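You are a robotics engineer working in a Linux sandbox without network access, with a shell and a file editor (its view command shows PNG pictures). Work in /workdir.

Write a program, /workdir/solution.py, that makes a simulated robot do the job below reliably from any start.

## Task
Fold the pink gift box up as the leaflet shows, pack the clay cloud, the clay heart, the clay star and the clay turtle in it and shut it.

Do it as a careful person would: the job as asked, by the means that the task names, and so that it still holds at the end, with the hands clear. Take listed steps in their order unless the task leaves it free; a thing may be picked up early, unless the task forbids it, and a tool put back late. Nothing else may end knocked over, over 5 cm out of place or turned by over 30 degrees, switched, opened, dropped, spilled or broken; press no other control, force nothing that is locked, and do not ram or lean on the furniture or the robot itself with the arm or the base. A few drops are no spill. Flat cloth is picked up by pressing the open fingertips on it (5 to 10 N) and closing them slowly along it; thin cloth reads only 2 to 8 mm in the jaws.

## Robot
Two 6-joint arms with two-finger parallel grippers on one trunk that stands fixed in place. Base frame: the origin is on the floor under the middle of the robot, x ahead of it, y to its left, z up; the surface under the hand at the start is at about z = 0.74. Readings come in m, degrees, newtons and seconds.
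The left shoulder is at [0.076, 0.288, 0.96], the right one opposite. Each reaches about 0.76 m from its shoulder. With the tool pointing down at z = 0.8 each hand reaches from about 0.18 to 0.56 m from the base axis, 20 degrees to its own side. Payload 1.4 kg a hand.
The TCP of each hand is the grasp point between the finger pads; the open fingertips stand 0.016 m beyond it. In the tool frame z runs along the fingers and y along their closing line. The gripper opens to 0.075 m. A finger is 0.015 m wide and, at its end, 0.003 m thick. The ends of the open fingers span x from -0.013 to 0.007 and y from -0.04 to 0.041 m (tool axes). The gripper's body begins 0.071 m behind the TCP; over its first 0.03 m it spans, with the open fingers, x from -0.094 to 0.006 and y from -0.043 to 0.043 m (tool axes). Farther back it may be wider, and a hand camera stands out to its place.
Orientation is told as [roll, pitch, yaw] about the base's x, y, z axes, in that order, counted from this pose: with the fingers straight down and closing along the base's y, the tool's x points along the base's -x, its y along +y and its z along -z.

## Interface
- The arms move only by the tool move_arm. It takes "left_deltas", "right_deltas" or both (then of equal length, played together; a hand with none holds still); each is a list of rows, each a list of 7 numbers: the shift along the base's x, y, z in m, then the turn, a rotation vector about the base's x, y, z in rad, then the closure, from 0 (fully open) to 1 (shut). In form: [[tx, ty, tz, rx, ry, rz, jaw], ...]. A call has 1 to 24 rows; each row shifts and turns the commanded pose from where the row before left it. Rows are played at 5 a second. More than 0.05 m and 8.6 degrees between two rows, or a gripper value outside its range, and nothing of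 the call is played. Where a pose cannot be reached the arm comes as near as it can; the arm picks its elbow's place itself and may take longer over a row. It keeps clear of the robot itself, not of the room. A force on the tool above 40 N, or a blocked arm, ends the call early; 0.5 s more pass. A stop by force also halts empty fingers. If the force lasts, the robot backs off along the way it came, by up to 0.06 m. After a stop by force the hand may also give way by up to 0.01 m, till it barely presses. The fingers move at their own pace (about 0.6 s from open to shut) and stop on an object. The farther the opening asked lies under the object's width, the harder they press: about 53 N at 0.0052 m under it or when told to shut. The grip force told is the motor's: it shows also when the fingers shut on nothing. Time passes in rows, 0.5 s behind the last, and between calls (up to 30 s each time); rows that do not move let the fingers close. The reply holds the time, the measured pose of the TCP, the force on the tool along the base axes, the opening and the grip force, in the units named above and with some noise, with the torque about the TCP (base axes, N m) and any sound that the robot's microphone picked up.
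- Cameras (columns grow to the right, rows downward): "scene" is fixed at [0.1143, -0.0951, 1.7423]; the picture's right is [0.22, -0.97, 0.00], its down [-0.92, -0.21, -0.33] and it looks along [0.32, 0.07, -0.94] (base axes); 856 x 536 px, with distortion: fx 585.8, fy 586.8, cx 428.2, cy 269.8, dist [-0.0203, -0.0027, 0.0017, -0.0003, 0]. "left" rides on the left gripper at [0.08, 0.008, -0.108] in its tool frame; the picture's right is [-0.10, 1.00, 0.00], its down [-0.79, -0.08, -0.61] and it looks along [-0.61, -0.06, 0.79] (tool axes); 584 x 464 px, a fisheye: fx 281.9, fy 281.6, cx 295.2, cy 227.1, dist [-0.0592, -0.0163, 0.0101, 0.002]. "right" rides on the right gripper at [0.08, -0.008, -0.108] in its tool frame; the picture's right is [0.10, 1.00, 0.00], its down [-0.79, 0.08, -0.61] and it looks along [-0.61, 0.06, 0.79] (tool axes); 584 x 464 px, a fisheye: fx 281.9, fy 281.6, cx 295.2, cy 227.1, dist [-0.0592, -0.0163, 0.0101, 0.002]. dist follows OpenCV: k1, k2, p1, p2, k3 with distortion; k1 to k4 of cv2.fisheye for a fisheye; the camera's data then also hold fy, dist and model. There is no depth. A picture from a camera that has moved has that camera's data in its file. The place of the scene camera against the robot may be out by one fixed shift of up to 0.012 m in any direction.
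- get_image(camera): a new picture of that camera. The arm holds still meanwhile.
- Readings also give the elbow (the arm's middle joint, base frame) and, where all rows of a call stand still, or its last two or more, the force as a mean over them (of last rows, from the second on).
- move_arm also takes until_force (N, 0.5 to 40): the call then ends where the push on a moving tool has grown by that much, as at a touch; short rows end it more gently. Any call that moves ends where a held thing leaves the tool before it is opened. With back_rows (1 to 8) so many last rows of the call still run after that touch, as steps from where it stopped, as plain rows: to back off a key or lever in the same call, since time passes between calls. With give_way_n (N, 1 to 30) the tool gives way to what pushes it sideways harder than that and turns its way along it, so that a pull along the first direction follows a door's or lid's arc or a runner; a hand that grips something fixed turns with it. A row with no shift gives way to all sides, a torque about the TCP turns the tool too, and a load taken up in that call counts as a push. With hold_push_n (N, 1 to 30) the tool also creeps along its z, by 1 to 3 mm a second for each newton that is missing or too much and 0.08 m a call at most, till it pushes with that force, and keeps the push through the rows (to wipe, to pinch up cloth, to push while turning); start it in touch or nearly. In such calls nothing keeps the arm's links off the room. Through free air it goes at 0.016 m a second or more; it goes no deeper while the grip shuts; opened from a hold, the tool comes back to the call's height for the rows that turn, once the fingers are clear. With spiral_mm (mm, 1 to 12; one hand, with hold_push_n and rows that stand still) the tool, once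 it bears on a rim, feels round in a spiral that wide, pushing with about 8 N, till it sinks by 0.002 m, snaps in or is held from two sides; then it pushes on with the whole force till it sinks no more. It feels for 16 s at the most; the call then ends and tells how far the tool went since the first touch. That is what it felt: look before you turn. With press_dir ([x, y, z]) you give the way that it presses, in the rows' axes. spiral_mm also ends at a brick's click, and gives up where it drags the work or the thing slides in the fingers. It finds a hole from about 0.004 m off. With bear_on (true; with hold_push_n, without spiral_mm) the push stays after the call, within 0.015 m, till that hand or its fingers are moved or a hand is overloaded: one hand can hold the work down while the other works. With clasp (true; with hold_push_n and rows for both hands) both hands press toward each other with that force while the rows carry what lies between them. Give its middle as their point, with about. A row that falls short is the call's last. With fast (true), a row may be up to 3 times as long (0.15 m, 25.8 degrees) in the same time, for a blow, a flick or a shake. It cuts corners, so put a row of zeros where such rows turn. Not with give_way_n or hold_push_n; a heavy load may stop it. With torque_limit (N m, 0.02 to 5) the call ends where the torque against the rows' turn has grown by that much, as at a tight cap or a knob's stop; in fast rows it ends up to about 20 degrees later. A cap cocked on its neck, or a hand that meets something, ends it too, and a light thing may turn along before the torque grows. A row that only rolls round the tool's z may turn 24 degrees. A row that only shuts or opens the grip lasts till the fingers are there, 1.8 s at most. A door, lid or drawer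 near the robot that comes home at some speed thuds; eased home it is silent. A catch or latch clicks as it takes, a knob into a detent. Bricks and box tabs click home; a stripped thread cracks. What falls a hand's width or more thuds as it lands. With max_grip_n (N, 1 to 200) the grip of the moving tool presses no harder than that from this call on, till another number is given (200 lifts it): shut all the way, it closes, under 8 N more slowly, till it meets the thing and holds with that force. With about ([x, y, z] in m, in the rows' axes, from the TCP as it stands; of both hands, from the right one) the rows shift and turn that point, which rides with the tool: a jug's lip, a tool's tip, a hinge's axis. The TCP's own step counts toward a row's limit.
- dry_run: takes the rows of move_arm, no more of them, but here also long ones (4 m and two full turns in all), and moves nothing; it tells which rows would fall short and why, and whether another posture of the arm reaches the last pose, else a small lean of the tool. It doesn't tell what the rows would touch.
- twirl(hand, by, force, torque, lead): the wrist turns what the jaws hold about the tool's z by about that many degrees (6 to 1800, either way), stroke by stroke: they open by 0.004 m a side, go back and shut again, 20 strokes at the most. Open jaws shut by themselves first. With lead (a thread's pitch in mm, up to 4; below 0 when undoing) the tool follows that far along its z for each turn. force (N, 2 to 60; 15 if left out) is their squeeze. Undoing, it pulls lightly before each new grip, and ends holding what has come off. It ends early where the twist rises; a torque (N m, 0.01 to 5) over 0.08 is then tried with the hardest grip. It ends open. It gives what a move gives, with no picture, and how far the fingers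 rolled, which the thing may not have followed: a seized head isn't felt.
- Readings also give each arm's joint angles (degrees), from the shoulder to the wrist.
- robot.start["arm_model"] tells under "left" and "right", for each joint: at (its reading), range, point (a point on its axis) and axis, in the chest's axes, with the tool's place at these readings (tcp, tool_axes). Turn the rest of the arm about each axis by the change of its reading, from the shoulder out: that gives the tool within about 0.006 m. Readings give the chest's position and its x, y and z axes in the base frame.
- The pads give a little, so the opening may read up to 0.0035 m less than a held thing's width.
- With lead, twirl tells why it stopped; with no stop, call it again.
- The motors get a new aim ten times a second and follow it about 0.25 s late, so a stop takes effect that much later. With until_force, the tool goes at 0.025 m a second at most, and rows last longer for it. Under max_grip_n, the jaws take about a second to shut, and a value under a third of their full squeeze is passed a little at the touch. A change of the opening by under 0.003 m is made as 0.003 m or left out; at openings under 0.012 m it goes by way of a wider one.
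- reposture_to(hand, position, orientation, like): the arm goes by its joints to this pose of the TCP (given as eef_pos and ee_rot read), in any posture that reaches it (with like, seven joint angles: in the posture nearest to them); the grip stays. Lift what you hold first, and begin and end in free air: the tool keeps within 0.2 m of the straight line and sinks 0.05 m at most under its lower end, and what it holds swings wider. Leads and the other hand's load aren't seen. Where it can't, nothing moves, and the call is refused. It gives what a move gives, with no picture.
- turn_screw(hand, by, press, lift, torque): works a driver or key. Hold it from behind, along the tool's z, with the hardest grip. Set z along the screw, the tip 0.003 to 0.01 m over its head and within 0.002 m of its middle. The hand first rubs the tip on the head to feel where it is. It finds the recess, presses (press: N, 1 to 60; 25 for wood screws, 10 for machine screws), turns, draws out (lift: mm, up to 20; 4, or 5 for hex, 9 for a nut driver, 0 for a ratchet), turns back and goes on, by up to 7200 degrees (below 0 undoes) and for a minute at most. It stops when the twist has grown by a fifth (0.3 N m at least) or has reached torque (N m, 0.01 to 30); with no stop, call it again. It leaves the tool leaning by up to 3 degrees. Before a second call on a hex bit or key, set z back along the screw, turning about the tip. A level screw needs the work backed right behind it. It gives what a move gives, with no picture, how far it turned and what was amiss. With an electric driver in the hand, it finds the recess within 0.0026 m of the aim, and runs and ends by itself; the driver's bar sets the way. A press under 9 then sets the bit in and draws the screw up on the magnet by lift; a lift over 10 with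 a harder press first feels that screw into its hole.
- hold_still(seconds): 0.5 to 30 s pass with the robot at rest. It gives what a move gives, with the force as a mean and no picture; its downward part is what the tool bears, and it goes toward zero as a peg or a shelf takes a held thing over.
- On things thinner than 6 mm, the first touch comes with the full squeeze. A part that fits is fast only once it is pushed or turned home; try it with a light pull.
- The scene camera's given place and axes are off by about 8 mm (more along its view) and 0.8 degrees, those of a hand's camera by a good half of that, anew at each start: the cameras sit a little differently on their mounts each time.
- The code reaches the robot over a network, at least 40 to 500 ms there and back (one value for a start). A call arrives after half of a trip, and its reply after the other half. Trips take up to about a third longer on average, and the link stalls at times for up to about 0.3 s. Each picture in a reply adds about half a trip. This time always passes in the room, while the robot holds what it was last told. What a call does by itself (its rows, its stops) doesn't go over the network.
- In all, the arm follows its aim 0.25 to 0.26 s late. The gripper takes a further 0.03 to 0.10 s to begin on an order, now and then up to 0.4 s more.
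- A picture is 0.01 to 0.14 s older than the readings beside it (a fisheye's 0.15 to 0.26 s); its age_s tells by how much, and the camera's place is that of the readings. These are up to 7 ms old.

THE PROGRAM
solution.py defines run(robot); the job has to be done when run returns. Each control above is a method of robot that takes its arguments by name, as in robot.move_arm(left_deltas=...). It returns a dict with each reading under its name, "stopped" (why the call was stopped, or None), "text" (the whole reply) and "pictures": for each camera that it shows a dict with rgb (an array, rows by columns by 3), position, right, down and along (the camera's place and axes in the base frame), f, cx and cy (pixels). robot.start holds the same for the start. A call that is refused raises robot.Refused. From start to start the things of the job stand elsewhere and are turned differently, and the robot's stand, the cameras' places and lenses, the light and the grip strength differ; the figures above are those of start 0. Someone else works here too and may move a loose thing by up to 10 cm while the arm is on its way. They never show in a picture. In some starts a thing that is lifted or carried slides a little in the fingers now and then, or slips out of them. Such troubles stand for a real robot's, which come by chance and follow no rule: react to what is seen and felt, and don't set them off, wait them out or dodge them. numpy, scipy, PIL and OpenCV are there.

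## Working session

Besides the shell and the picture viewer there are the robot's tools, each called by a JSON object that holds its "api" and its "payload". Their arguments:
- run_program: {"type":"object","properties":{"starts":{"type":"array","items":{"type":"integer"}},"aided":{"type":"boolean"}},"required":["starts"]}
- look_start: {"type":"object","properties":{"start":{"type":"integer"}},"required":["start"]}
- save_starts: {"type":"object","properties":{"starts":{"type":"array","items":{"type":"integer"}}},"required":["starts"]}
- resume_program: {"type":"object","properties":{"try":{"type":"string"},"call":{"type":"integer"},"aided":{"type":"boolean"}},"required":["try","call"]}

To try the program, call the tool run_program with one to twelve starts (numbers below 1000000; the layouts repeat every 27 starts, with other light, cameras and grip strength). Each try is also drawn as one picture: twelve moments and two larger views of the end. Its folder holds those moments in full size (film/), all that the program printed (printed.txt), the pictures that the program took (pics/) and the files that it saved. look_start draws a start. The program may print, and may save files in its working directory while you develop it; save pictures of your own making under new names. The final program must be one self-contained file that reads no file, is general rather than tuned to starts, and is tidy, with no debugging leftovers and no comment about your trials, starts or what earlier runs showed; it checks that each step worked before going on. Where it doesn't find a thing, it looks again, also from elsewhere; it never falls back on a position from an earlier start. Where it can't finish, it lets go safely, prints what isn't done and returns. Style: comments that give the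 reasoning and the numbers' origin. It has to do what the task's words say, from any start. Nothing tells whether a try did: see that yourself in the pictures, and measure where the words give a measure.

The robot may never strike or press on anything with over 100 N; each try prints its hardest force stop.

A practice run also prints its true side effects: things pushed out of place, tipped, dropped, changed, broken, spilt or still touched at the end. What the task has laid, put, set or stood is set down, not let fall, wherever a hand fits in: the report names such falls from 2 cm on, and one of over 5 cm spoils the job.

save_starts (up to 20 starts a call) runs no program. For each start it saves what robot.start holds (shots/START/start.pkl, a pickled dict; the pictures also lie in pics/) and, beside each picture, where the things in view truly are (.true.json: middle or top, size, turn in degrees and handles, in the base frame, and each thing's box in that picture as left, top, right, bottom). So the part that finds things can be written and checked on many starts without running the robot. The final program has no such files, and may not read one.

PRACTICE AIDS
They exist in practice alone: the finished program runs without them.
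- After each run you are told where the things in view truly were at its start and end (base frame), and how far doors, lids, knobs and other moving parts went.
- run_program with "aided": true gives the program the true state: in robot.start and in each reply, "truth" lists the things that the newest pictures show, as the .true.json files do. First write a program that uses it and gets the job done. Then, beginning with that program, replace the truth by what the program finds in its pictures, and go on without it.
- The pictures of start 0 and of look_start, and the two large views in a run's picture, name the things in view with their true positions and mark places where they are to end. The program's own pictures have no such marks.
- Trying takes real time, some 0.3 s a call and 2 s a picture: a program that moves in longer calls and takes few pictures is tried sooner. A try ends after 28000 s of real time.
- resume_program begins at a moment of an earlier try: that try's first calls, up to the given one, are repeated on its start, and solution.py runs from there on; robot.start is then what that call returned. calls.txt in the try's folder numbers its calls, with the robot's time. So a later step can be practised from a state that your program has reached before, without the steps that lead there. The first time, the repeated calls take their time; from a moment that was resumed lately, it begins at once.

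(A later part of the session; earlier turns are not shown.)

```bash
cd /workdir; cat src/e_work.py
```

```text
# ---------------------------------------------------------------------------
# Choosing how and where to do a piece of work, and bringing the card there
# ---------------------------------------------------------------------------
HOVER = 0.045  # a hand comes in from this far behind its grip
SIDES = ("left side", "right side")
WINGS = ("left wing", "right wing")
AROUND = 0.045  # opening of jaws that go round a panel


def places_around(frame):
    """A grid of places (x, y, heading) where both hands reach the box's floor, and the index of this frame in it."""
    axes = []
    for here, low, high in zip(frame[:2, 3], (0.29, -0.17), (0.55, 0.13)):
        axes.append(here + 0.02 * np.arange(min(0, np.ceil((low - here) / 0.02)), max(0, (high - here) // 0.02) + 1))
    axes.append(flat_place(frame)[2] + np.arange(-150, 151, 10))
    index = tuple(np.abs(axis - here).argmin() for axis, here in zip(axes, flat_place(frame)))
    return np.stack(np.meshgrid(*axes, indexing="ij"), -1), index


def flood(free, start):
    """How many steps lead from the start to each free node of a grid."""
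    steps = np.full(free.shape, np.inf)
    steps[start] = 0
    while True:
        farther = np.where(free, np.minimum(steps, ndimage.minimum_filter(steps, 3, mode="nearest") + 1), steps)
        if (farther == steps).all():
            return steps
        steps = farther


def pinch(name, along, out, slant, flip):
    """A grip on a panel, in the axes of the flat blank, so far along its crease and out from it.

    The hand comes from the panel's free end, slanted toward the crease's y; flip tells on which side its camera is.
    """
    sin, cos = sincos(slant)
    x, z = flip * np.array([-sin, cos, 0]), -np.array([cos, sin, 0])
    return PANELS[name].axes @ pose(np.column_stack([x, np.cross(z, x), z]), [out, along, 0]) @ shift(-TIP)


def upright(tip, yaw, lean=0.0, toward=None):
    """Fingers down at a point; they lean to the camera's side, or toward a given heading."""
    toward = yaw + 180 if toward is None else toward
    tilt = about(UP, toward) @ about(LEFT, lean) @ about(UP, yaw - toward)
    return pose(tilt @ TOOL_DOWN, tip) @ shift(-TIP)


def parking(arm):
    """Out of the card's and the other hand's way."""
    return upright([0.25, 0.32 * arm.side, 0.95], 10 * arm.side, 5)


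class Way:
    """One way for one hand to take part in a piece of work: its poses, in the axes of the card's place."""

    def __init__(self, arm, tools, shapes, opening=0.003, touches=(), cost=0.0, **details):
        self.arm, self.shapes, self.touches, self.cost = arm, shapes, touches, cost
        self.tools = np.broadcast_to(tools, (len(shapes), 4, 4))
        self.openings = np.broadcast_to(opening, len(shapes))
        self.wall = None
        self.loads = []  # aims with the forces that the hand will use, where these are large
        self.__dict__.update(details)


Plan = collections.namedtuple("Plan", "score way helper frame node slides")


class Worker(Sight):
    """Margins are shares of what is ample: 1 is all that one could wish, 0 is touch or the end of reach."""

    def __init__(self, robot):
        super().__init__(robot)
        self.locked = False  # whether the inner wall's tabs have clicked into the floor
        self.chance = np.random.default_rng(0)
        self.fickle = 0.0  # how much chance there is in a choice; more after a failure

    def figure_balls(self, but=None):
        return np.array([(*figure.place, figure.radius) for name, figure in self.figures.items()
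                         if name != but and name not in self.taken]).reshape(-1, 4)

    def margin(self, arm, tools):
        """Of reach, and of room toward stand, leaflet, wall and table."""
        margin = np.atleast_1d(arm.spare(tools) / 15)
        good = margin > 0
        places, radii = apply(np.reshape(tools, margin.shape + (4, 4))[good], BULK[:, :3]), BULK[:, 3]
        margin[good] = np.min([margin[good], (from_stand(places) - radii).min(-1) / 0.025,
                               (self.from_room(places) - radii).min(-1) / 0.04,
                               (places[..., 2] - radii - TABLE)[:, :-1].min(-1) / 0.015], 0)
        return np.minimum(margin, 1)

    def card_margin(self, shapes, frames):
        """How clear the card, in these shapes, is of leaflet, figures and stand in each of these places."""
        rims = np.vstack([shape.rims() for shape in shapes])
        outline = rims[cv2.convexHull(rims[:, :2].astype("float32"), returnPoints=False)[:, 0]]
        outline = np.linspace(outline, np.roll(outline, 1, 0), 4, endpoint=False).reshape(-1, 3)
        points = apply(frames, outline)
        margin = np.minimum(self.from_room(points).min(-1), points[..., 0].min(-1) - 0.1) / 0.02
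        if rims[:, 2].max() > 0.12:
            margin = np.minimum(margin, apply(frames, rims[rims[:, 2] > 0.12])[..., 0].min(-1) / 0.02 - STAND[0] / 0.02)
        for *place, radius in self.figure_balls():
            local = apply(inverse(frames), np.array(place))
            margin = np.minimum(margin, (cdist(local[:, :2], rims[:, :2]).min(1) - radius) / 0.02)
        return np.minimum(margin, 1)

    def own_margin(self, way):
        """Of the hand toward the card. Fingertips have to come near it, so they count as thinner."""
        margin = 1.0
        for tool, shape, opening in zip(way.tools, way.shapes, way.openings):
            hand = hand_balls(opening)
            hand[:, 3] -= np.interp(hand[:, 2], [-0.045, -0.015], [0, 0.009])
            margin = min(margin, shape.clearance(moved(hand, tool), way.touches) / 0.012)
        return margin

    def margins(self, way, frames):
        margin = np.full(len(frames), self.own_margin(way))
        for tool in np.unique(way.tools, axis=0):
            good = margin > 0
            if good.any():
                margin[good] = np.minimum(margin[good], self.margin(way.arm, frames[good] @ tool))
        return margin

    def joint_margin(self, ways, shapes, frame):
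        """Of whole arms toward each other, the card and the figures."""
        margin = 1
        for number, shape in enumerate(shapes):
            # A way with one pose keeps it; one with fewer poses than there are shapes has left by then.
            arms = [way.arm.balls(way.arm.solve(frame @ way.tools[number % len(way.tools)])[0],
                                  hand_balls(way.openings[number % len(way.tools)]))
                    for way in ways if not 1 < len(way.tools) <= number]
            for balls in arms:
                # Fingers are meant to come near the card; their roots may lie against it.
                stout = moved(balls[balls[:, 3] > 0.0095], inverse(frame))
                stout[:, 3] -= 0.009 * (stout[:, 3] < 0.013)
                margin = min(margin, shape.clearance(stout) / 0.012, apart(balls, self.figure_balls()) / 0.01,
                             (self.from_room(balls[:, :3]) - balls[:, 3]).min() / 0.02)
            if len(arms) == 2:
                margin = min(margin, (apart(*arms) - 0.01) / 0.04)
        for way, aim in [(way, aim.within(frame)) for way in ways for aim in way.loads if margin > 0]:
            # An arm counts as blocked when it is 0.115 m from the pose asked for, as it may be under a load.
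            yielded = gap(aim.tool, way.arm.chain.forward(way.arm.bearing(aim) + way.arm.offsets)[0])
            margin = min(margin, (0.11 - norm(yielded[:3])) / 0.03)
        if all(way.loads for way in ways) and margin > 0:
            # The robot keeps the poses that are asked for apart, and under a load these lie far beyond the true ones.
            for aims in itertools.product(ways[0].loads, ways[1].loads[:1]):
                arms = [way.arm.balls(way.arm.bearing(aim.within(frame)) + way.arm.offsets, hand_balls(way.openings[0]))
                        for way, aim in zip(ways, aims)]
                margin = min(margin, apart(*arms) / 0.08)
        return margin

    def robot_allows(self, ways, frame):
        """The robot keeps its arms farther apart than their shapes need, and goes by the poses asked for; ask it."""
        aims = [way.loads or [Aim(tool) for tool in way.tools] for way in ways]
        count = len(aims[0]) if ways[1].loads or len(aims[1]) == 1 else min(map(len, aims))
        rows = {}
        for way, some in zip(ways, aims):
            arm = way.arm
            tools = [arm.command] + [arm.chain.forward(arm.bearing(aim.within(frame)))[0]
                                     for aim in [Aim(way.tools[0])] + [some[n if len(some) >= count else 0] for n in range(count)]]
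            rows[arm.name + "_deltas"] = [[*map(float, gap(a, b)), 0.5] for a, b in zip(tools, tools[1:])]
        try:
            text = self.robot.dry_run(**rows)["text"]
        except self.robot.Refused:
            return True
        return "other arm" not in text or "(row 1:" in text

    def taking_margin(self, way, frame):
        """Of a hand that comes to a new grip on a wall, while the other is parked."""
        if way.cost == 0:
            return 1
        other, shapes = self.other(way.arm), way.shapes[:1] * 2
        taking = Way(way.arm, [way.tools[0], backed(way.tools[0], HOVER)], shapes, 0.036, way.touches)
        parked = Way(other, inverse(frame) @ parking(other), shapes, OPEN)
        return min(self.margins(taking, frame[None])[0], self.joint_margin([taking, parked], shapes, frame))

    def slides(self, grips):
        """For each of these grips that can be had now: in how many steps it slides the card to each place."""
        shape, (places, here) = self.shape(), places_around(self.card.frame)
        frames = place_at(*np.moveaxis(places, -1, 0))
        room = self.card_margin([shape], frames.reshape(-1, 4, 4)).reshape(places.shape[:3])
        roomy = room >= min(0.3, room[here] - 0.1)
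        found = []
        for way in grips:
            if self.taking_margin(way, frames[here]) > 0.2:
                reach = np.full(room.shape, -np.inf)
                reach[roomy] = self.margin(way.arm, frames[roomy] @ way.tools[0])
                found.append((way, flood(reach >= min(0.3, reach[here] - 0.1), here), reach))
        return found

    def choose(self, ways, helps=(), slides=()):
        """The best of these ways, the best help by the other hand, and the best place that the card can be slid to."""
        places, here = places_around(self.card.frame)
        steps = np.min([flood(np.zeros(places.shape[:3], bool), here)] + [slide[1] for slide in slides], 0)
        nodes = np.argwhere(steps < np.inf)
        frames = place_at(*places[tuple(nodes.T)].T)
        room = self.card_margin([s for way in ways[:1] + ways[-1:] for s in way.shapes], frames) if slides else np.ones(1)
        nodes, frames, room = nodes[room > 0], frames[room > 0], room[room > 0]
        # Sliding the card far costs time and is a risk; so is a new grip.
        away = norm(nodes - here)
        toll = 0.018 * away + 0.04 * (away > 0) + self.fickle * self.chance.random(len(nodes))

        def rated(candidates):
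            found = [(way, np.minimum(room, self.margins(way, frames))) for way in candidates]
            return [(way, margin, way.cost + self.fickle * self.chance.random())
                    for way, margin in found if margin.max(initial=0) > 0]

        options = []
        helpers = rated(helps) if helps else [(None, room, 0)]
        for (way, first, cost), (helper, second, more) in itertools.product(rated(ways), helpers):
            if helper is None or helper.arm is not way.arm:
                margin = np.minimum(first, second)
                best = np.argmax(np.where(margin > 0, margin - toll, -9))
                if margin[best] > 0:
                    options.append((margin[best], toll[best] + cost + more, way, helper, best))
        checked = []
        for margin, cost, way, helper, best in sorted(options, key=lambda option: option[1] - option[0])[:1200]:
            if sum(plan.score >= margin - cost for plan in checked) >= 12:
                break
            margin = min(margin, self.joint_margin([way, helper] if helper else [way], way.shapes, frames[best]))
            if margin > 0 and helper and helper.wall:
                margin = min(margin, 3 * self.taking_margin(helper, frames[best]))
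            if margin > 0:
                checked.append(Plan(margin - cost, way, helper, frames[best], tuple(nodes[best]), slides))
        for plan in sorted(checked, key=lambda plan: -plan.score)[:40]:
            if plan.helper is None or self.robot_allows([plan.way, plan.helper], plan.frame):
                return plan
        raise Trouble("no way to reach it")

    @staticmethod
    def best_of(planner, choices):
        plans = []
        for choice in choices:
            with contextlib.suppress(Trouble):
                plans.append(planner(choice))
        if not plans:
            raise Trouble("no way to reach it")
        return max(plans, key=lambda plan: plan.score)

    def shape(self):
        """The card as it is, in the axes of its place."""
        return Card(np.eye(4), self.card.angles)

    def wall_grips(self, walls, shapes=None, arms=None):
        """Ways to hold the card by a standing wall; the present one is the cheapest."""
        shapes = shapes or [self.shape()]
        grips = []
        for arm, wall, along, slant, flip in itertools.product(
                arms or self.arms, walls, (-0.025, 0.025), (-42, -28, -12, 12, 28, 42), (1, -1)):
            if flip * slant > -20:
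                grips.append((arm, wall, pinch(wall, along, 0.026, slant, flip), 0.15))
        if self.holder and self.holder.wall in walls and self.holder.arm in (arms or self.arms):
            grips.append((self.holder.arm, self.holder.wall, self.holder.grip, 0))
        return [Way(arm, [shape.frames[wall] @ grip for shape in shapes], shapes, 0.009 if wall == "front" else 0.003,
                    [wall] + ["rim", "inner", "left front ear", "right front ear"] * (wall == "front"),
                    cost, wall=wall, grip=grip) for arm, wall, grip, cost in grips]

    def any_slides(self):
        walls = ["front"] * self.locked + [name for name in SIDES if self.card.angles[name] > 45]
        return self.slides(self.wall_grips(walls))

    def travel(self, arm, tool, opening=None, load=(), card=None):
        """Through free air, by the joints, to a pose in the base frame; load is what the hand holds, as balls."""
        end, spare = arm.solve(tool)
        if spare < 0:
            raise Trouble(f"the {arm.name} hand cannot reach that far")
        if opening is not None:
            arm.wanted_opening = opening
        hand = np.vstack([hand_balls(arm.wanted_opening), *load])
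        other, figures, card = self.other(arm).balls(), self.figure_balls(), card or self.card

        def clearance(joints):
            balls = arm.balls(joints, hand)
            places, radii = balls[:, :3], balls[:, 3]
            stand = np.where(places[:, 2] - radii < 1.0, from_stand(places), 1)  # the upper arm rises from it
            fixed = np.min([places[:, 2] - TABLE, stand, self.from_room(places) - 0.005], 0) - radii
            return min(fixed.min(), apart(balls, figures),
                       apart(balls, other) - 0.03, card.clearance(balls) if card else 1)

        if clearance(end) < -0.025:
            raise Trouble(f"there is no room for the {arm.name} hand")
        path, arm.trim = [arm.goal + arm.offsets], np.zeros(6)
        for joints in route(arm, end, clearance)[1:]:
            count = 1 + int(np.abs((joints - path[-1]) / [0.08, 0.08, 0.09, 0.11, 0.11, 0.13]).max())
            path += list(np.linspace(path[-1], joints, count + 1)[1:])
        self.move({arm: [Aim(tool) for tool in arm.chain.forward(np.array(path[1:]))[0]]}, step=0.045, rest=1)
        arm.rebase()

    def park(self, *arms):
        for arm in arms:
            if norm(gap(arm.aim.tool, parking(arm))[:3]) > 0.03:
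                self.travel(arm, parking(arm))

    def on_card(self, aim):
        return (aim if isinstance(aim, Aim) else Aim(aim)).within(self.card.frame)

    def hover(self, arm, tool, opening):
        """Goes to a pose in the card's axes and looks; follows the card if it proves to be elsewhere."""
        for _ in range(3):
            self.travel(arm, self.card.frame @ tool, opening)
            self.look(arm)
            if norm(gap(arm.tool, self.card.frame @ tool)[:3]) < 0.02:
                return
        raise Trouble("the card is not where it was seen")

    def clamp(self, arm, aim=None):
        """Shuts the jaws on card. Empty they read 0, on one ply 2.3 mm."""
        arm.wanted_opening = 0
        self.move({arm: aim or arm.aim}, step=0.004, rest=4, max_grip_n=50)
        self.check_grip(arm)

    @staticmethod
    def check_grip(arm):
        if not 0.001 < arm.opening < 0.013:
            raise Trouble(f"the {arm.name} hand has no hold of the card")

    def open_and_leave(self, arm):
        self.move({arm: Aim(arm.aim.tool, opening=arm.wanted_opening)})
        self.jaws(arm, np.clip(arm.opening + 0.014, 0.03, OPEN))
        tools = [backed(arm.aim.tool, distance) for distance in (0.015, 0.03, HOVER)]
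        self.move({arm: [Aim(tool) for tool in tools if arm.spare(tool) > 0] or arm.aim}, step=0.015)

    def let_go(self):
        if self.holder:
            arm, self.holder = self.holder.arm, None
            self.open_and_leave(arm)
            self.believe(self.card)

    def take(self, way):
        if not (self.holder and self.holder.arm is way.arm and np.array_equal(self.holder.grip, way.grip)):
            self.let_go()
            self.park(self.other(way.arm))
            self.hover(way.arm, backed(self.shape().frames[way.wall] @ way.grip, HOVER), 0.036)
            self.move({way.arm: Aim(self.card.frames[way.wall] @ way.grip)})
            self.settle(way.arm, 0.003)
            self.clamp(way.arm)
            self.holder = way

    def bring(self, plan):
        """Slides the card to the plan's place by a wall, if it is not there; then the helper takes its wall."""
        places, here = places_around(self.card.frame)
        if plan.node != here:
            def toll(slide):
                way, steps, reach = slide
                keeps = plan.helper and plan.helper.wall == way.wall and plan.helper.arm is way.arm \
                    and np.array_equal(plan.helper.grip, way.grip)
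                return 0.02 * steps[plan.node] + way.cost - 0.15 * bool(keeps) - 0.5 * min(reach[here], reach[plan.node])

            way, steps, _ = min((slide for slide in plan.slides if slide[1][plan.node] < np.inf), key=toll)
            path = [plan.node]
            while steps[path[0]] > 0:
                # Back through the flood, as near to the straight line as it allows.
                count, node = steps[path[0]], np.array(path[0])
                before = [other for other in np.argwhere(steps == count - 1) if np.abs(other - node).max() == 1]
                path.insert(0, tuple(min(before, key=lambda other: norm(
                    other - here - (plan.node - np.array(here)) * (count - 1) / steps[plan.node]))))
            self.take(way)
            self.park(self.other(way.arm))
            held = inverse(self.card.frame) @ way.arm.aim.tool
            self.move({way.arm: [Aim(place_at(*places[node]) @ held) for node in path[1:]]}, step=0.02, rest=1)
            self.believe(self.card.at(plan.frame), 0.008)
            self.check_grip(way.arm)
        if plan.helper and plan.helper.wall:
            self.take(plan.helper)

    def presses(self, spots, shapes, newtons):
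        """Ways to hold the card down with shut fingertips."""
        flat = [name for name in NAMES if all(shape.frames[name][2, 2] > 0.99 for shape in shapes)]
        leans = [(0, 0)] + list(itertools.product((12, 24), range(0, 360, 45)))
        tools = [(upright([*spot, 0.005], yaw, lean, toward), lean)
                 for spot, yaw, (lean, toward) in itertools.product(spots, range(0, 360, 45), leans)]
        return [Way(arm, tool, shapes, 0, flat, lean / 300, loads=[Aim(tool, -newtons * UP)])
                for arm in self.arms for tool, lean in tools]

    def press(self, way):
        self.hover(way.arm, backed(way.tools[0], 0.025), 0)
        self.move({way.arm: [self.on_card(way.tools[0]), self.on_card(way.loads[-1])]}, step=0.007)

    def lift_off(self, arm):
        self.move({arm: [Aim(arm.aim.tool), Aim(backed(arm.aim.tool, 0.025))]})
```

```bash
cd /workdir; cat src/g_job.py; cat dev/x_log.py dev/rl.py dev/q3.py
```

```text
# ---------------------------------------------------------------------------
# The figures, and the job as a whole
# ---------------------------------------------------------------------------
FIGURES = ("cloud", "heart", "star", "turtle")
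YAWS = np.arange(0, 360, 15)
LOAD = [(0, 0, 0.004, 0.015)]  # a figure between the fingers, as a ball
LEANS = (0, 8, 16)  # a dome squirts out of jaws that lean more
FIGURE_GRIP = 12
WALLS = np.array([0.07, 0.072])  # half the room inside the box


def grasps(places, yaws, lean):
    """Poses that have the middle of the pads at a figure's flanks, and the fingers' lowest corner on the table."""
    sin, cos = sincos(yaws)
    behind = np.interp(lean, [0, 54], [0.011, -0.002]) * np.column_stack([cos, sin, 0 * sin])
    return upright((places - behind) * [1, 1, 0] + TABLE * UP, yaws, lean) @ shift([-0.006, 0, 0])


def raised(tool, height):
    """A hand that leans far is near the end of its reach, so it also draws back as it rises."""
    level = tool[..., :3, 2] * [1, 1, 0]
    return shift(height * (UP - level * np.interp(norm(level), [0.45, 0.7], [0, 0.7])[..., None])) @ tool


def over(tool):
    """The camera is to see the figure from above, also when the hand leans."""
    return raised(tool, np.interp(tool[2, 2], [-1, -0.6], [0.05, 0.095]))


class Packer(Folder):
    def best_pose(self, arm, name, tools, opening, costs):
        """Of these poses at the table, the best one, and its score."""
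        margins = np.min([self.margin(arm, raised(tools, height)) for height in (0.01, 0.07)]
                         + [(arm.spare(tools) + 2) / 15], 0)
        hand, figures, best = hand_balls(opening), self.figure_balls(name), (-np.inf, None)
        other = self.other(arm)
        parked = other.balls(other.solve(parking(other))[0])
        for index in np.argsort(np.where(margins > 0, costs - margins, np.inf))[:200]:
            if margins[index] <= 0 or margins[index] - costs[index] <= best[0]:
                break
            balls = arm.balls(arm.solve(tools[index])[0], hand)
            margin = min(margins[index], apart(balls, figures) / 0.008 + 0.5, apart(balls, parked) / 0.04 - 1.5,
                         (self.from_room(balls[:, :3]) - balls[:, 3]).min() / 0.02,
                         self.card.clearance(balls[balls[:, 2] - balls[:, 3] > TABLE + 0.012]) / 0.009)
            if margin > 0 and margin - costs[index] > best[0]:
                best = margin - costs[index], tools[index]
        return best

    def plan_drag(self, name):
        """A hand, its pose with the fingertips on the figure's far flank, and the way to pull."""
        place, others = self.figures[name].place, self.figure_balls(name)
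        arm = min(self.arms, key=lambda arm: norm((place - arm.chain.foot)[:2]))
        out = np.degrees(np.arctan2(*(place - arm.chain.foot)[1::-1]))
        pulls = []
        for angle, length in itertools.product(range(-60, 61, 10), np.arange(0.04, 0.3, 0.02)):
            end = place - length * about(UP, out + angle) @ AHEAD
            path = np.column_stack([np.linspace(place, end, 12)[1:], np.full(11, Figure.radius)])
            if self.right_end < end[1] < self.wall - 0.04 and end[0] > 0.24:
                crowded = max(0, -self.card.clearance(path)) + max(0, -apart(path, others)) \
                    + 0.2 * max(0, 0.02 - apart(path[-1:], others))
                pulls.append((6 * max(0.44, norm((end - arm.chain.foot)[:2])) + abs(angle) / 250 + length + 90 * crowded
                              + self.fickle * self.chance.random(), angle, length))
        _, angle, length = min(pulls, default=(0, 0, 0.04))
        # At the very end of reach the camera would touch the table first, unless the hand rolls.
        leans, rolls, shares, beyond = np.array(list(itertools.product(
            range(12, 66, 4), (0, -25, 25, -50, 50), (0, 0.5, 1), (0.022, 0.014, 0.008, 0.003, -0.002)))).T
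        pull, headings = -length * about(UP, out + angle) @ AHEAD, out + shares * angle
        tips = place - beyond[:, None] * unit(pull)
        tools = upright(tips, headings + rolls, leans, headings + 180) @ shift([-0.006, 0, 0])
        costs = 40 * (0.022 - beyond) + np.abs(rolls) / 200 + leans / 150 + (1 - shares) * abs(angle) / 200
        costs += 9 * (self.margin(arm, shift(pull) @ raised(tools, 0.01)) < 0.1)
        tool = self.best_pose(arm, name, tools, 0.014, costs)[1]
        if tool is None:
            raise Trouble(f"no way to reach the {name}")
        return arm, tool, pull

    def look_at(self, name, plan, opening):
        """Goes over the figure as plan(arms) tells, looks, and follows it if it is elsewhere; gives the last plan."""
        arm, tool, more = plan(self.arms)
        self.park(self.other(arm))
        for _ in range(4):
            self.travel(arm, over(tool), opening)
            self.figures[name].spread = 0.05
            if name not in self.look(arm, strict=False):
                raise Trouble(f"the {name} is not where it was seen")
            arm, tool, more = plan([arm])
            if norm(gap(over(tool), arm.tool) * [1, 1, 1, 0.03, 0.03, 0.03]) < 0.03:
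                return arm, tool, more
        raise Trouble(f"the {name} does not stay where it was seen")

    def drag(self, name):
        """Rakes a figure nearer. Two fingertips a little apart keep it between them; a rolled hand uses them shut."""
        arm, tool, pull = self.look_at(name, lambda arms: self.plan_drag(name), 0.045)
        self.move({arm: Aim(raised(tool, 0.028), opening=0.014 * (abs(tool[2, 1]) < 0.1))}, rest=1)
        self.settle(arm, 0.002)
        self.loosely(arm, [Aim(shift(0.015 * UP) @ tool), Aim(tool, -2.5 * UP)], step=0.006, rest=2)
        pulling = 1.5 * unit(pull) - 2.5 * UP
        self.loosely(arm, [Aim(tool, pulling), Aim(shift(pull) @ tool, pulling)], step=0.008)
        self.figures[name].place[:2] += pull[:2]
        self.figures[name].spread = 0.05
        end = shift(pull) @ tool
        self.loosely(arm, [Aim(shift(0.03 * UP) @ end), Aim(over(end), opening=0.045)])
        self.believe(self.card, 0.005)
        self.look(arm, strict=False)

    def plan_grasp(self, name, arm, lean):
        figure = self.figures[name]
        turns = np.abs((YAWS - np.degrees(np.arctan2(*-arm.tool[1::-1, 0])) + 180) % 360 - 180) / 900
        costs = [figure.awkwardness(yaw) for yaw in YAWS] + turns + self.fickle * self.chance.random(len(YAWS))
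        return self.best_pose(arm, name, grasps(figure.place, YAWS, lean), 0.07, costs)

    def plan_carry(self, name, spots, costs, arms):
        """A hand, a grasp, and where it sets the figure down; it leans alike both times, so the figure lands flat."""
        places, yaws, plans = np.repeat(spots, len(YAWS[::2]), 0), np.tile(YAWS[::2], len(spots)), []
        for arm, lean in itertools.product(arms, LEANS):
            first, grasp = self.plan_grasp(name, arm, lean)
            if grasp is not None:
                second, down = self.best_pose(arm, name, grasps(places, yaws, lean), 0.048,
                                              np.repeat(costs, len(YAWS[::2])))
                if down is not None:
                    plans.append((first + second - lean / 50, arm, grasp, down))
        if not plans:
            raise Trouble(f"no way to carry the {name}")
        return max(plans, key=lambda plan: plan[0])[1:]

    def carry(self, name, targets):
        """Takes a figure to the best of the spots that targets() gives with their costs."""
        for _ in range(5):
            if max(self.plan_grasp(name, arm, lean)[0] - lean / 50 for arm in self.arms for lean in LEANS) > -0.15:
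                break
            self.drag(name)
        arm, grasp, down = self.look_at(name, lambda arms: self.plan_carry(name, *targets(), arms), 0.07)
        self.move({arm: Aim(raised(grasp, 0.022))}, rest=1)
        self.settle(arm, 0.002)
        self.touch_down(arm, grasp)
        self.taken.add(name)
        try:
            self.jaws(arm, 0, max_grip_n=FIGURE_GRIP)
            self.wait(0.7)
            self.check_figure(arm, name)
            self.move({arm: Aim(raised(grasp, 0.03))})
            self.check_figure(arm, name)
            inside = self.in_box(down[:3, 3])
            self.travel(arm, raised(down, 0.07 if inside else 0.03), load=LOAD)
            self.check_figure(arm, name)
            self.settle(arm, 0.003)
            self.touch_down(arm, shift(CARD * inside * UP) @ down)
            self.jaws(arm, min(OPEN, arm.opening + 0.014))
        finally:
            self.taken.discard(name)
            self.figures[name].place[:2], self.figures[name].spread = apply(arm.tool, TIP)[:2], 0.05
        self.move({arm: [Aim(raised(down, 0.025)), Aim(over(down))]})
        self.look(arm, strict=False)

    def touch_down(self, arm, tool):
        """The figures are domes, and are held only at their very foot; so the fingertips feel for the table."""
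        self.move({arm: [Aim(raised(tool, 0.008)), Aim(tool), Aim(tool, -3 * UP)]}, step=0.008, rest=2)
        self.move({arm: Aim(shift(min(0, arm.tool[2, 3] - tool[2, 3]) * UP) @ tool)})

    @staticmethod
    def check_figure(arm, name):
        if not 0.012 < arm.opening < 0.06:
            raise Trouble(f"the {name} is not in the {arm.name} hand")

    def in_box(self, place):
        return self.locked and (np.abs(apply(inverse(self.card.frame), place)[:2]) < WALLS).all()

    def put_aside(self, name):
        """The card needs the whole middle of the table. A hand takes the figure as far to the left as it can."""
        def targets():
            spots = np.array(list(itertools.product(np.arange(0.24, 0.5, 0.025), np.arange(
                self.left_end, self.figures[name].place[1] + 0.03, -0.025), [TABLE + FIGURE_HEIGHT / 2]))).reshape(-1, 3)
            others = cdist(spots, self.figure_balls(name)[:, :3]).min(1, initial=1)
            card = np.array([self.card.clearance(np.array([[*spot, 0]])) for spot in spots])
            # Short of the left end, any place will do from which the left hand can take it on; also the box's floor.
            on_floor = (np.abs(apply(inverse(self.card.frame), spots)[:, :2]) < 0.05).all(1)
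            spots = spots[(others > 0.062) & ((card > 0.04) | on_floor) & (self.from_room(spots) > 0.055)]
            if not len(spots):
                raise Trouble(f"no free place for the {name}")
            onward = 4 * np.maximum(0, norm((spots - self.left.chain.foot)[:, :2]) - 0.42)
            there = spots[:, 1] > self.aside + 0.02
            return spots, np.where(there, 3 * (self.left_end - spots[:, 1]), 0.65 + onward) + spots[:, 0]

        self.carry(name, targets)

    def pack(self, name):
        shape = self.shape()
        corners = np.array([(x, y, FIGURE_HEIGHT / 2) for x in (-0.028, 0.03) for y in (-0.031, 0.031)])
        if not any(self.in_box(figure.place) for figure in self.figures.values()):
            arm = self.arms[int(self.figures[name].place[1] < 0)]
            ways = [Way(arm, upright(np.array([[0, -0.03, 0.01], [0, 0.03, 0.01], [0, 0, 0.09]]), yaw, lean), [shape] * 3,
                        0.045, ["floor"]) for yaw in range(0, 360, 30) for lean in (0, 12)]
            self.bring(self.choose(ways, slides=self.any_slides()))
        self.let_go()

        def targets():
            spots = np.array([corner + [x, y, 0] for corner in corners for x in (-0.007, 0, 0.007) for y in (-0.007, 0, 0.007)])
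            spots = apply(self.card.frame, spots)
            others = cdist(spots, self.figure_balls(name)[:, :3]).min(1, initial=1)
            # The corners far from the hand are filled first, and well out, so that room is left for the rest.
            costs = 2 * (spots - self.card.frame[:3, 3]) @ unit(self.figures[name].place - self.card.frame[:3, 3]) \
                - 12 * norm((spots - self.card.frame[:3, 3])[:, :2]) + 40 * np.maximum(0, 0.055 - others)
            return spots[others > 0.04], costs[others > 0.04]

        self.carry(name, targets)


class Job(Packer):
    def __init__(self, robot):
        super().__init__(robot)
        self.left_end = self.right_end = None  # between these the table is known to bear a figure
        self.aside = None  # beyond this y a figure is out of the card's way

    def views(self, arm):
        """Poses from which a hand sees the table from several sides, and then whatever stands at its back."""
        s = arm.side
        return [upright([0.4, 0.12 * s, 0.93], 0, 20), upright([0.38, 0.13 * s, 0.85], -65 * s, 20),
                upright([0.4, 0.08 * s, 0.86], 0, 35, 90 * s), upright([0.4, 0.05 * s, 0.86], -20 * s, 0),
                upright([0.42, 0.08 * s, 0.98], 12 * s, 52), upright([0.42, 0.3 * s, 0.98], -8 * s, 52)]

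    def survey(self):
        """Finds blank, figures and leaflet. The blank's known cut also shows how the arms' readings err."""
        self.park(*self.arms)
        pictures = [self.picture(None)]
        for arm in self.arms:
            for tool in self.views(arm):
                self.travel(arm, tool, OPEN)
                pictures.append(self.picture(arm))
            self.park(arm)
            self.mount_camera(arm, [picture for picture in pictures if picture.arm is arm])
        self.find_blank(pictures[:2] + pictures[7:] + pictures[2:7])
        for picture in pictures:
            self.spot_figures(picture)
        self.bounds(self.find_leaflet(pictures))

    def bounds(self, printed):
        """Room and table go at least as far to the left as the things on it, and the leaflet's print."""
        seen = [figure.place[1] + 0.06 for figure in self.figures.values()]
        room = max(*seen, *printed[:, 1], self.card.rims()[:, 1].max() + 0.03)
        self.wall, self.left_end = max(self.wall, room), min(0.41, room - 0.06)
        self.aside = min(0.27, self.left_end - 0.09)
        self.right_end = min(min(seen) - 0.065, self.card.rims()[:, 1].min() - 0.025)

    def look_round(self):
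        """After trouble: the card from the scene's camera and from both hands, and the figures anew."""
        self.park(*self.arms)
        for figure in self.figures.values():
            figure.spread = 0.05
        # The scene's camera is too far off to tell creases, but it shows where the hands are to look.
        before = self.state.copy(), self.covariance.copy()
        self.look(None, strict=False, far=0.24, turned=177)
        self.state, self.covariance = self.reset(PLACE, self.state[PLACE], [0.015, 0.015, 0.07], *before)
        self.card = self.card_of(self.state, flat=True)
        for arm in self.arms:
            for lean, yaw in ((25, -45), (10, -20), (20, 0)):
                place = np.clip(self.card.frame[:3, 3] + [-0.03, 0.09 * arm.side, 0.2], [0.3, -0.25, 0], [0.46, 0.2, 1])
                with contextlib.suppress(Trouble):
                    self.travel(arm, upright(place, yaw * arm.side, lean), OPEN)
                    self.look(arm, far=0.24, turned=177)
                    break
            self.park(arm)

    def withdraw(self):
< truncated lines 266-337 >
...ble):
                        self.look_round()
        return None


def run(robot):
    job = Job(robot)
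    undone = job.work()
    job.withdraw()
    with contextlib.suppress(Trouble):
        job.park(*job.arms)
    print(f"Not done: {undone}, and what follows it." if undone else "The box is folded, packed and shut.")


# ---- development logging ----
import pickle, builtins, os, traceback, time
np.set_printoptions(suppress=True,linewidth=200,precision=3)
GUARD=globals().get('GUARD',True); LOG=globals().get('LOG','log.txt'); STOP=globals().get('STOP',None); RESUME=globals().get('RESUME',None); SAVE=globals().get('SAVE','')
def log(*a): builtins.print(*a,file=open(LOG,'a'))
def print(*a):
    log(*a)
    if LOG=='log.txt': builtins.print(' '.join(map(str,a))[:130])
TRUE_={'front wall':'front','wall top':'rim','inner wall':'inner','back wall':'back','lid flap':'flap','left lid wing':'left wing','right lid wing':'right wing'}
def short(k): return ''.join(w[0] for w in k.split()) if ' ' in k else k
def parse(T):
    out={'angles':{},'figs':{}}
    for t in T or ():
        n=t['name']
        if n=='pink gift box': out['place']=np.array([*t['centre'][:2],(t['yaw']+270)%360-180]); out['tilt']=t['tilt']
        elif n.startswith('clay'): out['figs'][n[5:]]=np.array(t['centre'])
        elif 'now' in t: out['angles'][TRUE_.get(n[14:],n[14:])]=t['now']
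    return out
class Counted:
    def __init__(s,robot,n=0): s.r=robot; s.n=n; s.start=robot.start; s.Refused=robot.Refused; s.clock=0; s.truth=None; s.moves=[]; s.job=None
    def __getattr__(s,k):
        def f(**kw):
            s.n+=1; r=getattr(s.r,k)(**kw); s.clock=r.get('clock',s.clock)
            if k=='get_image': s.truth=r.get('truth'); s.pic={a:b for a,b in r['pictures'][kw['camera']].items() if a!='rgb' or SAVE}
            elif k!='dry_run':
                ex={a:b for a,b in r.items() if not a.startswith(('left_','right_','chest','left joints','right joints')) and a not in('text','clock','truth','pictures','stops so far') and not a.startswith(('stopped in','head pan','hardest press')) and b}
                if ex: log('   !!',s.n,str(ex)[:300])
                fr=[f.name for f in traceback.extract_stack()[:-1] if f.name not in('play','move','work','run','<lambda>','f','<module>')][-3:]
                s.moves.append(dict(n=s.n,clock=s.clock,by=fr,r={a:b for a,b in r.items() if a.startswith(('left_','right_'))},card=s.job.card and (s.job.card.frame,s.job.card.angles),aim={a.name:(a.aim.tool,a.force,a.point,a.wanted_opening,a.offsets) for a in s.job.arms}))
            return r
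        return f
LOOKS=[]
_picture=Sight.picture
def picture(s,arm,pic=None):
    p=_picture(s,arm,pic); r=s.robot; p.truth=parse(r.truth)
    p.entry=dict(n=r.n,cam=arm.name if arm else 'scene',pic=r.pic,truth=p.truth,arms={a.name:(a.joints,a.goal,a.offsets,a.mount,a.opening,a.wanted_opening) for a in s.arms}); LOOKS.append(p.entry); return p
Sight.picture=picture
def errors(s,T):
    d=flat_place(s.card.frame)-T.get('place',flat_place(s.card.frame)); d[2]=(d[2]+180)%360-180
    return d,{k:s.card.angles[k]-v for k,v in T['angles'].items()}
_fit=Sight.fit; FITS=[]
def fit(s,*a): FITS.append(_fit(s,*a)); return FITS[-1]
Sight.fit=fit
_study=Sight.study
def study(s,p,**k):
    p.entry['prior']=(s.state.copy(),s.covariance.copy()); p.entry['held']=bool(s.holder); FITS.clear(); t=time.time(); ok=_study(s,p,**k); T=p.truth; d,da=errors(s,T); p.entry['post']=s.state.copy(); f=max(FITS,key=lambda f:f.score)
    log('   look',s.robot.n,p.entry['cam'][0],'ok' if ok else 'BAD','%d/%d'%(f.right,f.wrong),*(['x%d'%len(FITS)] if len(FITS)>1 else []),(d*[1e3,1e3,1]).round().astype(int),*(['tilt',T['tilt']] if T.get('tilt',0)>1 else []),' '.join('%s=%.0f%+.0f'%(short(k),T['angles'][k],v) for k,v in da.items() if abs(v)>3.5))
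    if GUARD and 'place' in T and T['tilt']<4 and (not ok or norm(d[:2])>.016 or abs(d[2])>5 or max(map(abs,da.values()),default=0)>15):
        log('   GUARD'); s.state,s.covariance=p.entry['prior']; s.state,s.covariance=s.reset(PLACE,T['place']*[1,1,np.pi/180],[.004,.004,.015])
        for k,v in T['angles'].items(): s.state,s.covariance=s.reset([3+FOLDS.index(k)],np.radians(v),.02)
        f=_fit(s,p,s.state,s.covariance); log('   refit %d/%d'%(f.right,f.wrong))
        if f.wrong<.4*f.right: s.state,s.covariance=f.state,f.covariance
        s.card=s.card_of(s.state,True); ok=True
        for a in s.arms: a.offsets=s.state[ERRORS[a.name]][:12].reshape(2,6).sum(0)
    return ok
Sight.study=study
_choose=Worker.choose
def choose(s,*a,**k):
    t=time.time(); p=_choose(s,*a,**k); w,h=p.way,p.helper
    log('   plan',getattr(w,'name',''),w.arm.name,flat_place(p.frame).round(2),'score %.2f'%p.score,h and (h.wall,round(h.cost,2)),'%.1fs'%(time.time()-t)); return p
Worker.choose=choose
_allows=Worker.robot_allows
def allows(s,*a):
    ok=_allows(s,*a)
    if not ok: log('   refused by dry run')
    return ok
Worker.robot_allows=allows
def peek(s,arm,tag):
    s.robot.get_image(camera=arm.name if arm else 'scene'); T=parse(s.robot.truth); LOOKS.append(dict(n=s.robot.n,cam=arm.name if arm else 'scene',pic=s.robot.pic,truth=T,arms={a.name:(a.joints,a.goal,a.offsets,a.mount,a.opening,a.wanted_opening) for a in s.arms}))
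    d,da=errors(s,T); log('   peek',s.robot.n,tag,(d*[1e3,1e3,1]).round().astype(int),'tilt',T.get('tilt'),' '.join('%s=%.0f'%(short(k),v) for k,v in sorted(T['angles'].items()) if abs(v)>3))
if globals().get('PEEK'):
    def wrap(cls,name,when):
        f=getattr(cls,name)
        def g(s,*a,**k):
            if name=='wait':
                f(s,*a,**k)
                if a[0]>=DWELL: peek(s,s.holder and s.other(s.holder.arm) if 'crease' in [x.name for x in traceback.extract_stack()] else s.holder and s.holder.arm,'dwell')
                return
            peek(s,a[0],name); return f(s,*a,**k)
        setattr(cls,name,g)
    wrap(Worker,'clamp',0); wrap(Rig,'wait',1)
if globals().get('STEERPEEK'):
    _steer=Rig.steer
    def steer(s,arm,*a,**k):
        f=_steer(s,arm,*a,**k); peek(s,arm,'steer'); return f
    Rig.steer=steer
    _loosely=Rig.loosely
    def loosely(s,arm,*a,**k):
        _loosely(s,arm,*a,**k)
        if traceback.extract_stack()[-2].name=='lock': peek(s,arm,'squeeze op %.1f g %.1f'%(arm.opening*1e3,arm.grip))
    Rig.loosely=loosely
    _off=Worker.lift_off
    def off(s,arm):
        if traceback.extract_stack()[-2].name in('lock','shut'): peek(s,arm,'off')
        _off(s,arm)
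    Worker.lift_off=off
    _leave=Worker.open_and_leave
    def leave(s,arm):
        if 'front' in [x.name for x in traceback.extract_stack()]: peek(s,arm,'leave')
        _leave(s,arm)
    Worker.open_and_leave=leave
if globals().get('MOVEPEEK'):
    _move=Rig.move
    def move(s,paths,*a,**k):
        _move(s,paths,*a,**k); st=[x.name for x in traceback.extract_stack()[-3:-1]]
        if st[1] in MOVEPEEK or st[1]=='loosely' and st[0] in MOVEPEEK: peek(s,None,'move')
    Rig.move=move
_rebase=Arm.rebase
def rebase(s):
    miss=gap(s.chain.forward(s.goal)[0],s.reading)
    if norm(miss*[1,1,1,.2,.2,.2])>.008: log('   rebase',JOB.robot.n,s.name,(miss[:3]*1e3).round(),np.degrees(miss[3:]).round(1))
    _rebase(s)
Arm.rebase=rebase
_withdraw=Job.withdraw; TROUBLES=[]
def withdraw(s):
    e=sys.exc_info()
    if e[2]: TROUBLES.append(1); log('   at',s.robot.n,[(f.name,f.lineno) for f in traceback.extract_tb(e[2])[1:]])
    _withdraw(s)
Job.withdraw=withdraw
import sys
_next=Job.next_step
def dump(s): pickle.dump(dict(looks=LOOKS,moves=s.robot.moves),open(SAVE+'log.pkl','wb'))
def next_step(s):
    step=_next(s); r=s.robot; T=parse(r.truth)
    if s.card:
        log('  state',flat_place(s.card.frame).round(3),' '.join('%s=%.0f'%(short(k),a) for k,a in s.card.angles.items() if abs(a)>3))
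        if step and ('aside' in step[0] or 'pack' in step[0] or 'first' in step[0]):
            for e in LOOKS: T['figs'].update(e['truth']['figs'])
            log('  figs',' '.join('%s %s%s'%(k,(f.place[:2]*1e3).round().astype(int),((f.place-T['figs'].get(k,f.place))[:2]*1e3).round().astype(int)) for k,f in s.figures.items()))
        if len(LOOKS)==13 and not RESUME: log('  survey',(errors(s,LOOKS[0]['truth'])[0]*[1e3,1e3,1]).round(),'leaflet',s.leaflet and (np.array([s.leaflet[1][0],[s.leaflet[1][0,0],s.leaflet[1][1,1]]])@s.leaflet[0]).ravel().round(2),'left_end %.2f'%s.left_end,[np.degrees(a.offsets).round(1).tolist() for a in s.arms])
    log('STEP',r.n,'t=%.0f'%r.clock,step and step[0]); dump(s)
    s.robot=None; pickle.dump(s,open(SAVE+'job%d.pkl'%r.n,'wb')) if not SAVE else None; s.robot=r
    if STOP and step and STOP(s,r,step[0]): print('DEV STOP before',step[0]); raise SystemExit_
    return step
Job.next_step=next_step
class Loader(pickle.Unpickler):
    def find_class(s,m,n): return globals()[n] if n in('Job','Arm','Chain','Card','Figure','Way','Stance') else super().find_class(m,n)
def _reduce(s):
    return dict.fromkeys,([],),None
class Saver(pickle.Pickler):
    def persistent_id(s,o): return o.__name__ if isinstance(o,type) and o.__name__ in('Job','Arm','Chain','Card','Figure','Way','Stance') else None
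Loader.persistent_load=lambda s,n: globals()[n]
_dump=pickle.dump
class pickle_:
    load=staticmethod(lambda f: Loader(f).load()); dump=staticmethod(lambda o,f: Saver(f).dump(o))
pickle=pickle_
_init=Job.__init__
def init(s,robot):
    global RESUME
    if isinstance(RESUME,list):
        def dist(c):
            L=[m for m in pickle.load(open('/workdir/runs/%s/log.pkl'%c[0],'rb'))['moves'] if m['n']<=c[1]][-1]
            return abs(L['clock']-robot.start['clock'])/100+sum(norm(np.subtract(L['r'][k],robot.start[k])) for k in('left_eef_pos','right_eef_pos'))*10
        RESUME=min(RESUME,key=dist); log('resumed',RESUME)
    if RESUME:
        s.__dict__.update(pickle.load(open('/workdir/runs/%s/job%d.pkl'%RESUME,'rb')).__dict__); s.robot=Counted(robot,RESUME[1])
        s.fickle=0
        for a in s.arms if not getattr(s,'mid',None) else (): a.doubts=[1,1/2,1/3]
    else: _init(s,Counted(robot))
    s.robot.job=s; globals()['JOB']=s
Job.__init__=init
_lock=Folder.lock
def lock(s,arm,stance):
    r=s.robot; s.mid=(arm,stance); log('MID',r.n); s.robot=None
    if not SAVE: pickle.dump(s,open('job%d.pkl'%r.n,'wb'))
    s.robot=r; s.mid=None; _lock(s,arm,stance)
Folder.lock=lock
_next2=Job.next_step
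def next2(s):
    if getattr(s,'mid',None): m=s.mid; return 'rolling the front over',lambda: s.lock(*m),['front','rim','inner']
    return _next2(s)
Job.next_step=next2
_run=run
class SystemExit_(Exception): pass
def run(robot):
    try: _run(robot)
    except SystemExit_: pass
    except Exception: print(traceback.format_exc()[-1200:])
    dump(JOB)
# helpers for real-run logs
import pickle,sys,time,types,glob
for f in sorted(glob.glob('/workdir/src/[a-g]_*.py')): exec(compile(open(f).read(),f,'exec'))
np.set_printoptions(suppress=True,linewidth=200,precision=2)
class Loader(pickle.Unpickler):
    def persistent_load(s,n): return globals()[n]
def load(p): return Loader(open(p,'rb')).load()
def rundir(r): return r if r.startswith('/') else '/workdir/runs/'+r
def logs(r):
    L=load(rundir(r)+'/log.pkl'); F=sorted(glob.glob(rundir(r)+'/pics/*.png'),key=lambda p:int(p.split('/')[-1].split('_')[0]))
    for e,f in zip(L['looks'][::-1],F[::-1]): e['file']=f
    return L
def start(r): return pickle.load(open('/workdir/shots/%d/start.pkl'%(int(r.split('start' if 'start' in r else 'tw')[1])%27),'rb'))
def job(r,n=None):
    ns=sorted(int(p.split('job')[-1][:-4]) for p in glob.glob(rundir(r)+'/job*.pkl')); n=max(k for k in ns if n is None or k<=n)
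    return load(rundir(r)+'/job%d.pkl'%n)
def pic(S,r,e):
    for a in S.arms: a.joints,a.goal,a.offsets,mount,a.opening,a.wanted_opening=e['arms'][a.name]
    p=dict(e['pic'])
    if 'rgb' not in p: p['rgb']=cv2.imread(e['file'])[...,::-1].copy()
    P=Picture(p,{'left':S.left,'right':S.right}.get(e['cam']),np.vstack([a.balls() for a in S.arms if a.name!=e['cam']])); P.entry=e; return P
def draw(S,p,state=None,tag=''):
    state=S.state if state is None else state
    im=p.rgb[...,::-1].copy(); e=Edges(S.card_of(state),S.camera(p,state)[0],p)
    if len(e.panels):
        m=e.find(np.full(len(e.panels),2.5))
        for c,f,x in zip(e.centres,e.free,m): cv2.circle(im,tuple((c*16).astype(int)),18,((0,200,0) if f else (255,128,0)) if abs(x)<2.5 else (0,0,255),-1,cv2.LINE_AA,4)
    im=cv2.resize(im,(584,464)); cv2.putText(im,'%d %s'%(p.entry['n'],tag),(4,18),0,.6,(0,255,255),2); return im
def sheet(ims,path='/workdir/pics/a.jpg',cols=3,scale=1):
    ims=ims+[0*ims[0]]*(-len(ims)%cols); im=np.vstack([np.hstack(ims[i:i+cols]) for i in range(0,len(ims),cols)]); cv2.imwrite(path,cv2.resize(im,None,fx=scale,fy=scale,interpolation=cv2.INTER_AREA))
def show(r,ns,scale=.8,cols=3):
    L=logs(r); ims=[]
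    for e in L['looks']:
        if e['n'] in ns:
            S=job(r,max(e['n'],60)) if not r.startswith('/') else Job(types.SimpleNamespace(start=start(r))); p=pic(S,r,e)
            for a in S.arms: a.mount=e['arms'][a.name][3]
            ims.append(draw(S,p,e.get('post',S.state)))
    sheet(ims,scale=scale,cols=cols)
def moves(r,a,b,hand):
    for m in logs(r)['moves']:
        if a<=m['n']<=b:
            R=m['r']; T,F,pt,op,off=m['aim'][hand]; q=np.radians(R[hand+'_joint angles'] if hand+'_joint angles' in R else R[hand+'_joints'])[Chain.REAL]
            ch=Chain(start(r)['arm_model'][hand],np.array(start(r)['chest position'])); tool=pose(Rotation.from_euler('xyz',R[hand+'_ee_rot'],degrees=True).as_matrix()@TOOL_DOWN,R[hand+'_eef_pos']); tool=ch.forward(ch.solve(tool)[0]+off)[0]
            print(m['n'],'/'.join(m['by'][-2:]),'tip',((apply(tool,TIP)-[0,0,TABLE])*1e3).round(),'off',((apply(tool,TIP)-apply(T,TIP))*1e3).round(),'z',tool[:3,2],'q',np.degrees(q).round(),'F',F.round(),R[hand+'_contact_force'],'op %.1f'%(R[hand+'_opening']*1e3),'g',R[hand+'_gripper_force'])
def fingers(r,a,b,hand,truth=True):
    """both fingertips in the box's true axes (mm)"""
    L=logs(r); ch=Chain(start(r)['arm_model'][hand],np.array(start(r)['chest position']))
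    for m in L['moves']:
        if a<=m['n']<=b:
            R=m['r']; T,F,pt,op,off=m['aim'][hand]; tool=pose(Rotation.from_euler('xyz',R[hand+'_ee_rot'],degrees=True).as_matrix()@TOOL_DOWN,R[hand+'_eef_pos']); tool=ch.forward(ch.solve(tool)[0]+off)[0]
            e=([e for e in L['looks'] if 'place' in e['truth']][:1]+[e for e in L['looks'] if e['n']<=m['n'] and 'place' in e['truth']])[-1]; B=inverse(place_at(*e['truth']['place']) if truth else m['card'][0]); o=R[hand+'_opening']
            f=lambda t,o: sorted([tuple((apply(B@t,TIP+[0,s*o/2,0])*1e3).round().astype(int).tolist()) for s in (1,-1)])
            print(m['n'],m['by'][-1],*f(tool,o),'aim',*f(T,op),'F',(B[:3,:3]@F).round(1),(-B[:3,:3]@R[hand+'_contact_force']).round(1),'op %.1f'%(o*1e3),'g',R[hand+'_gripper_force'])
exec(open('/workdir/dev/rl.py').read())
fingers(sys.argv[1],int(sys.argv[2]),int(sys.argv[3]),sys.argv[4])
```

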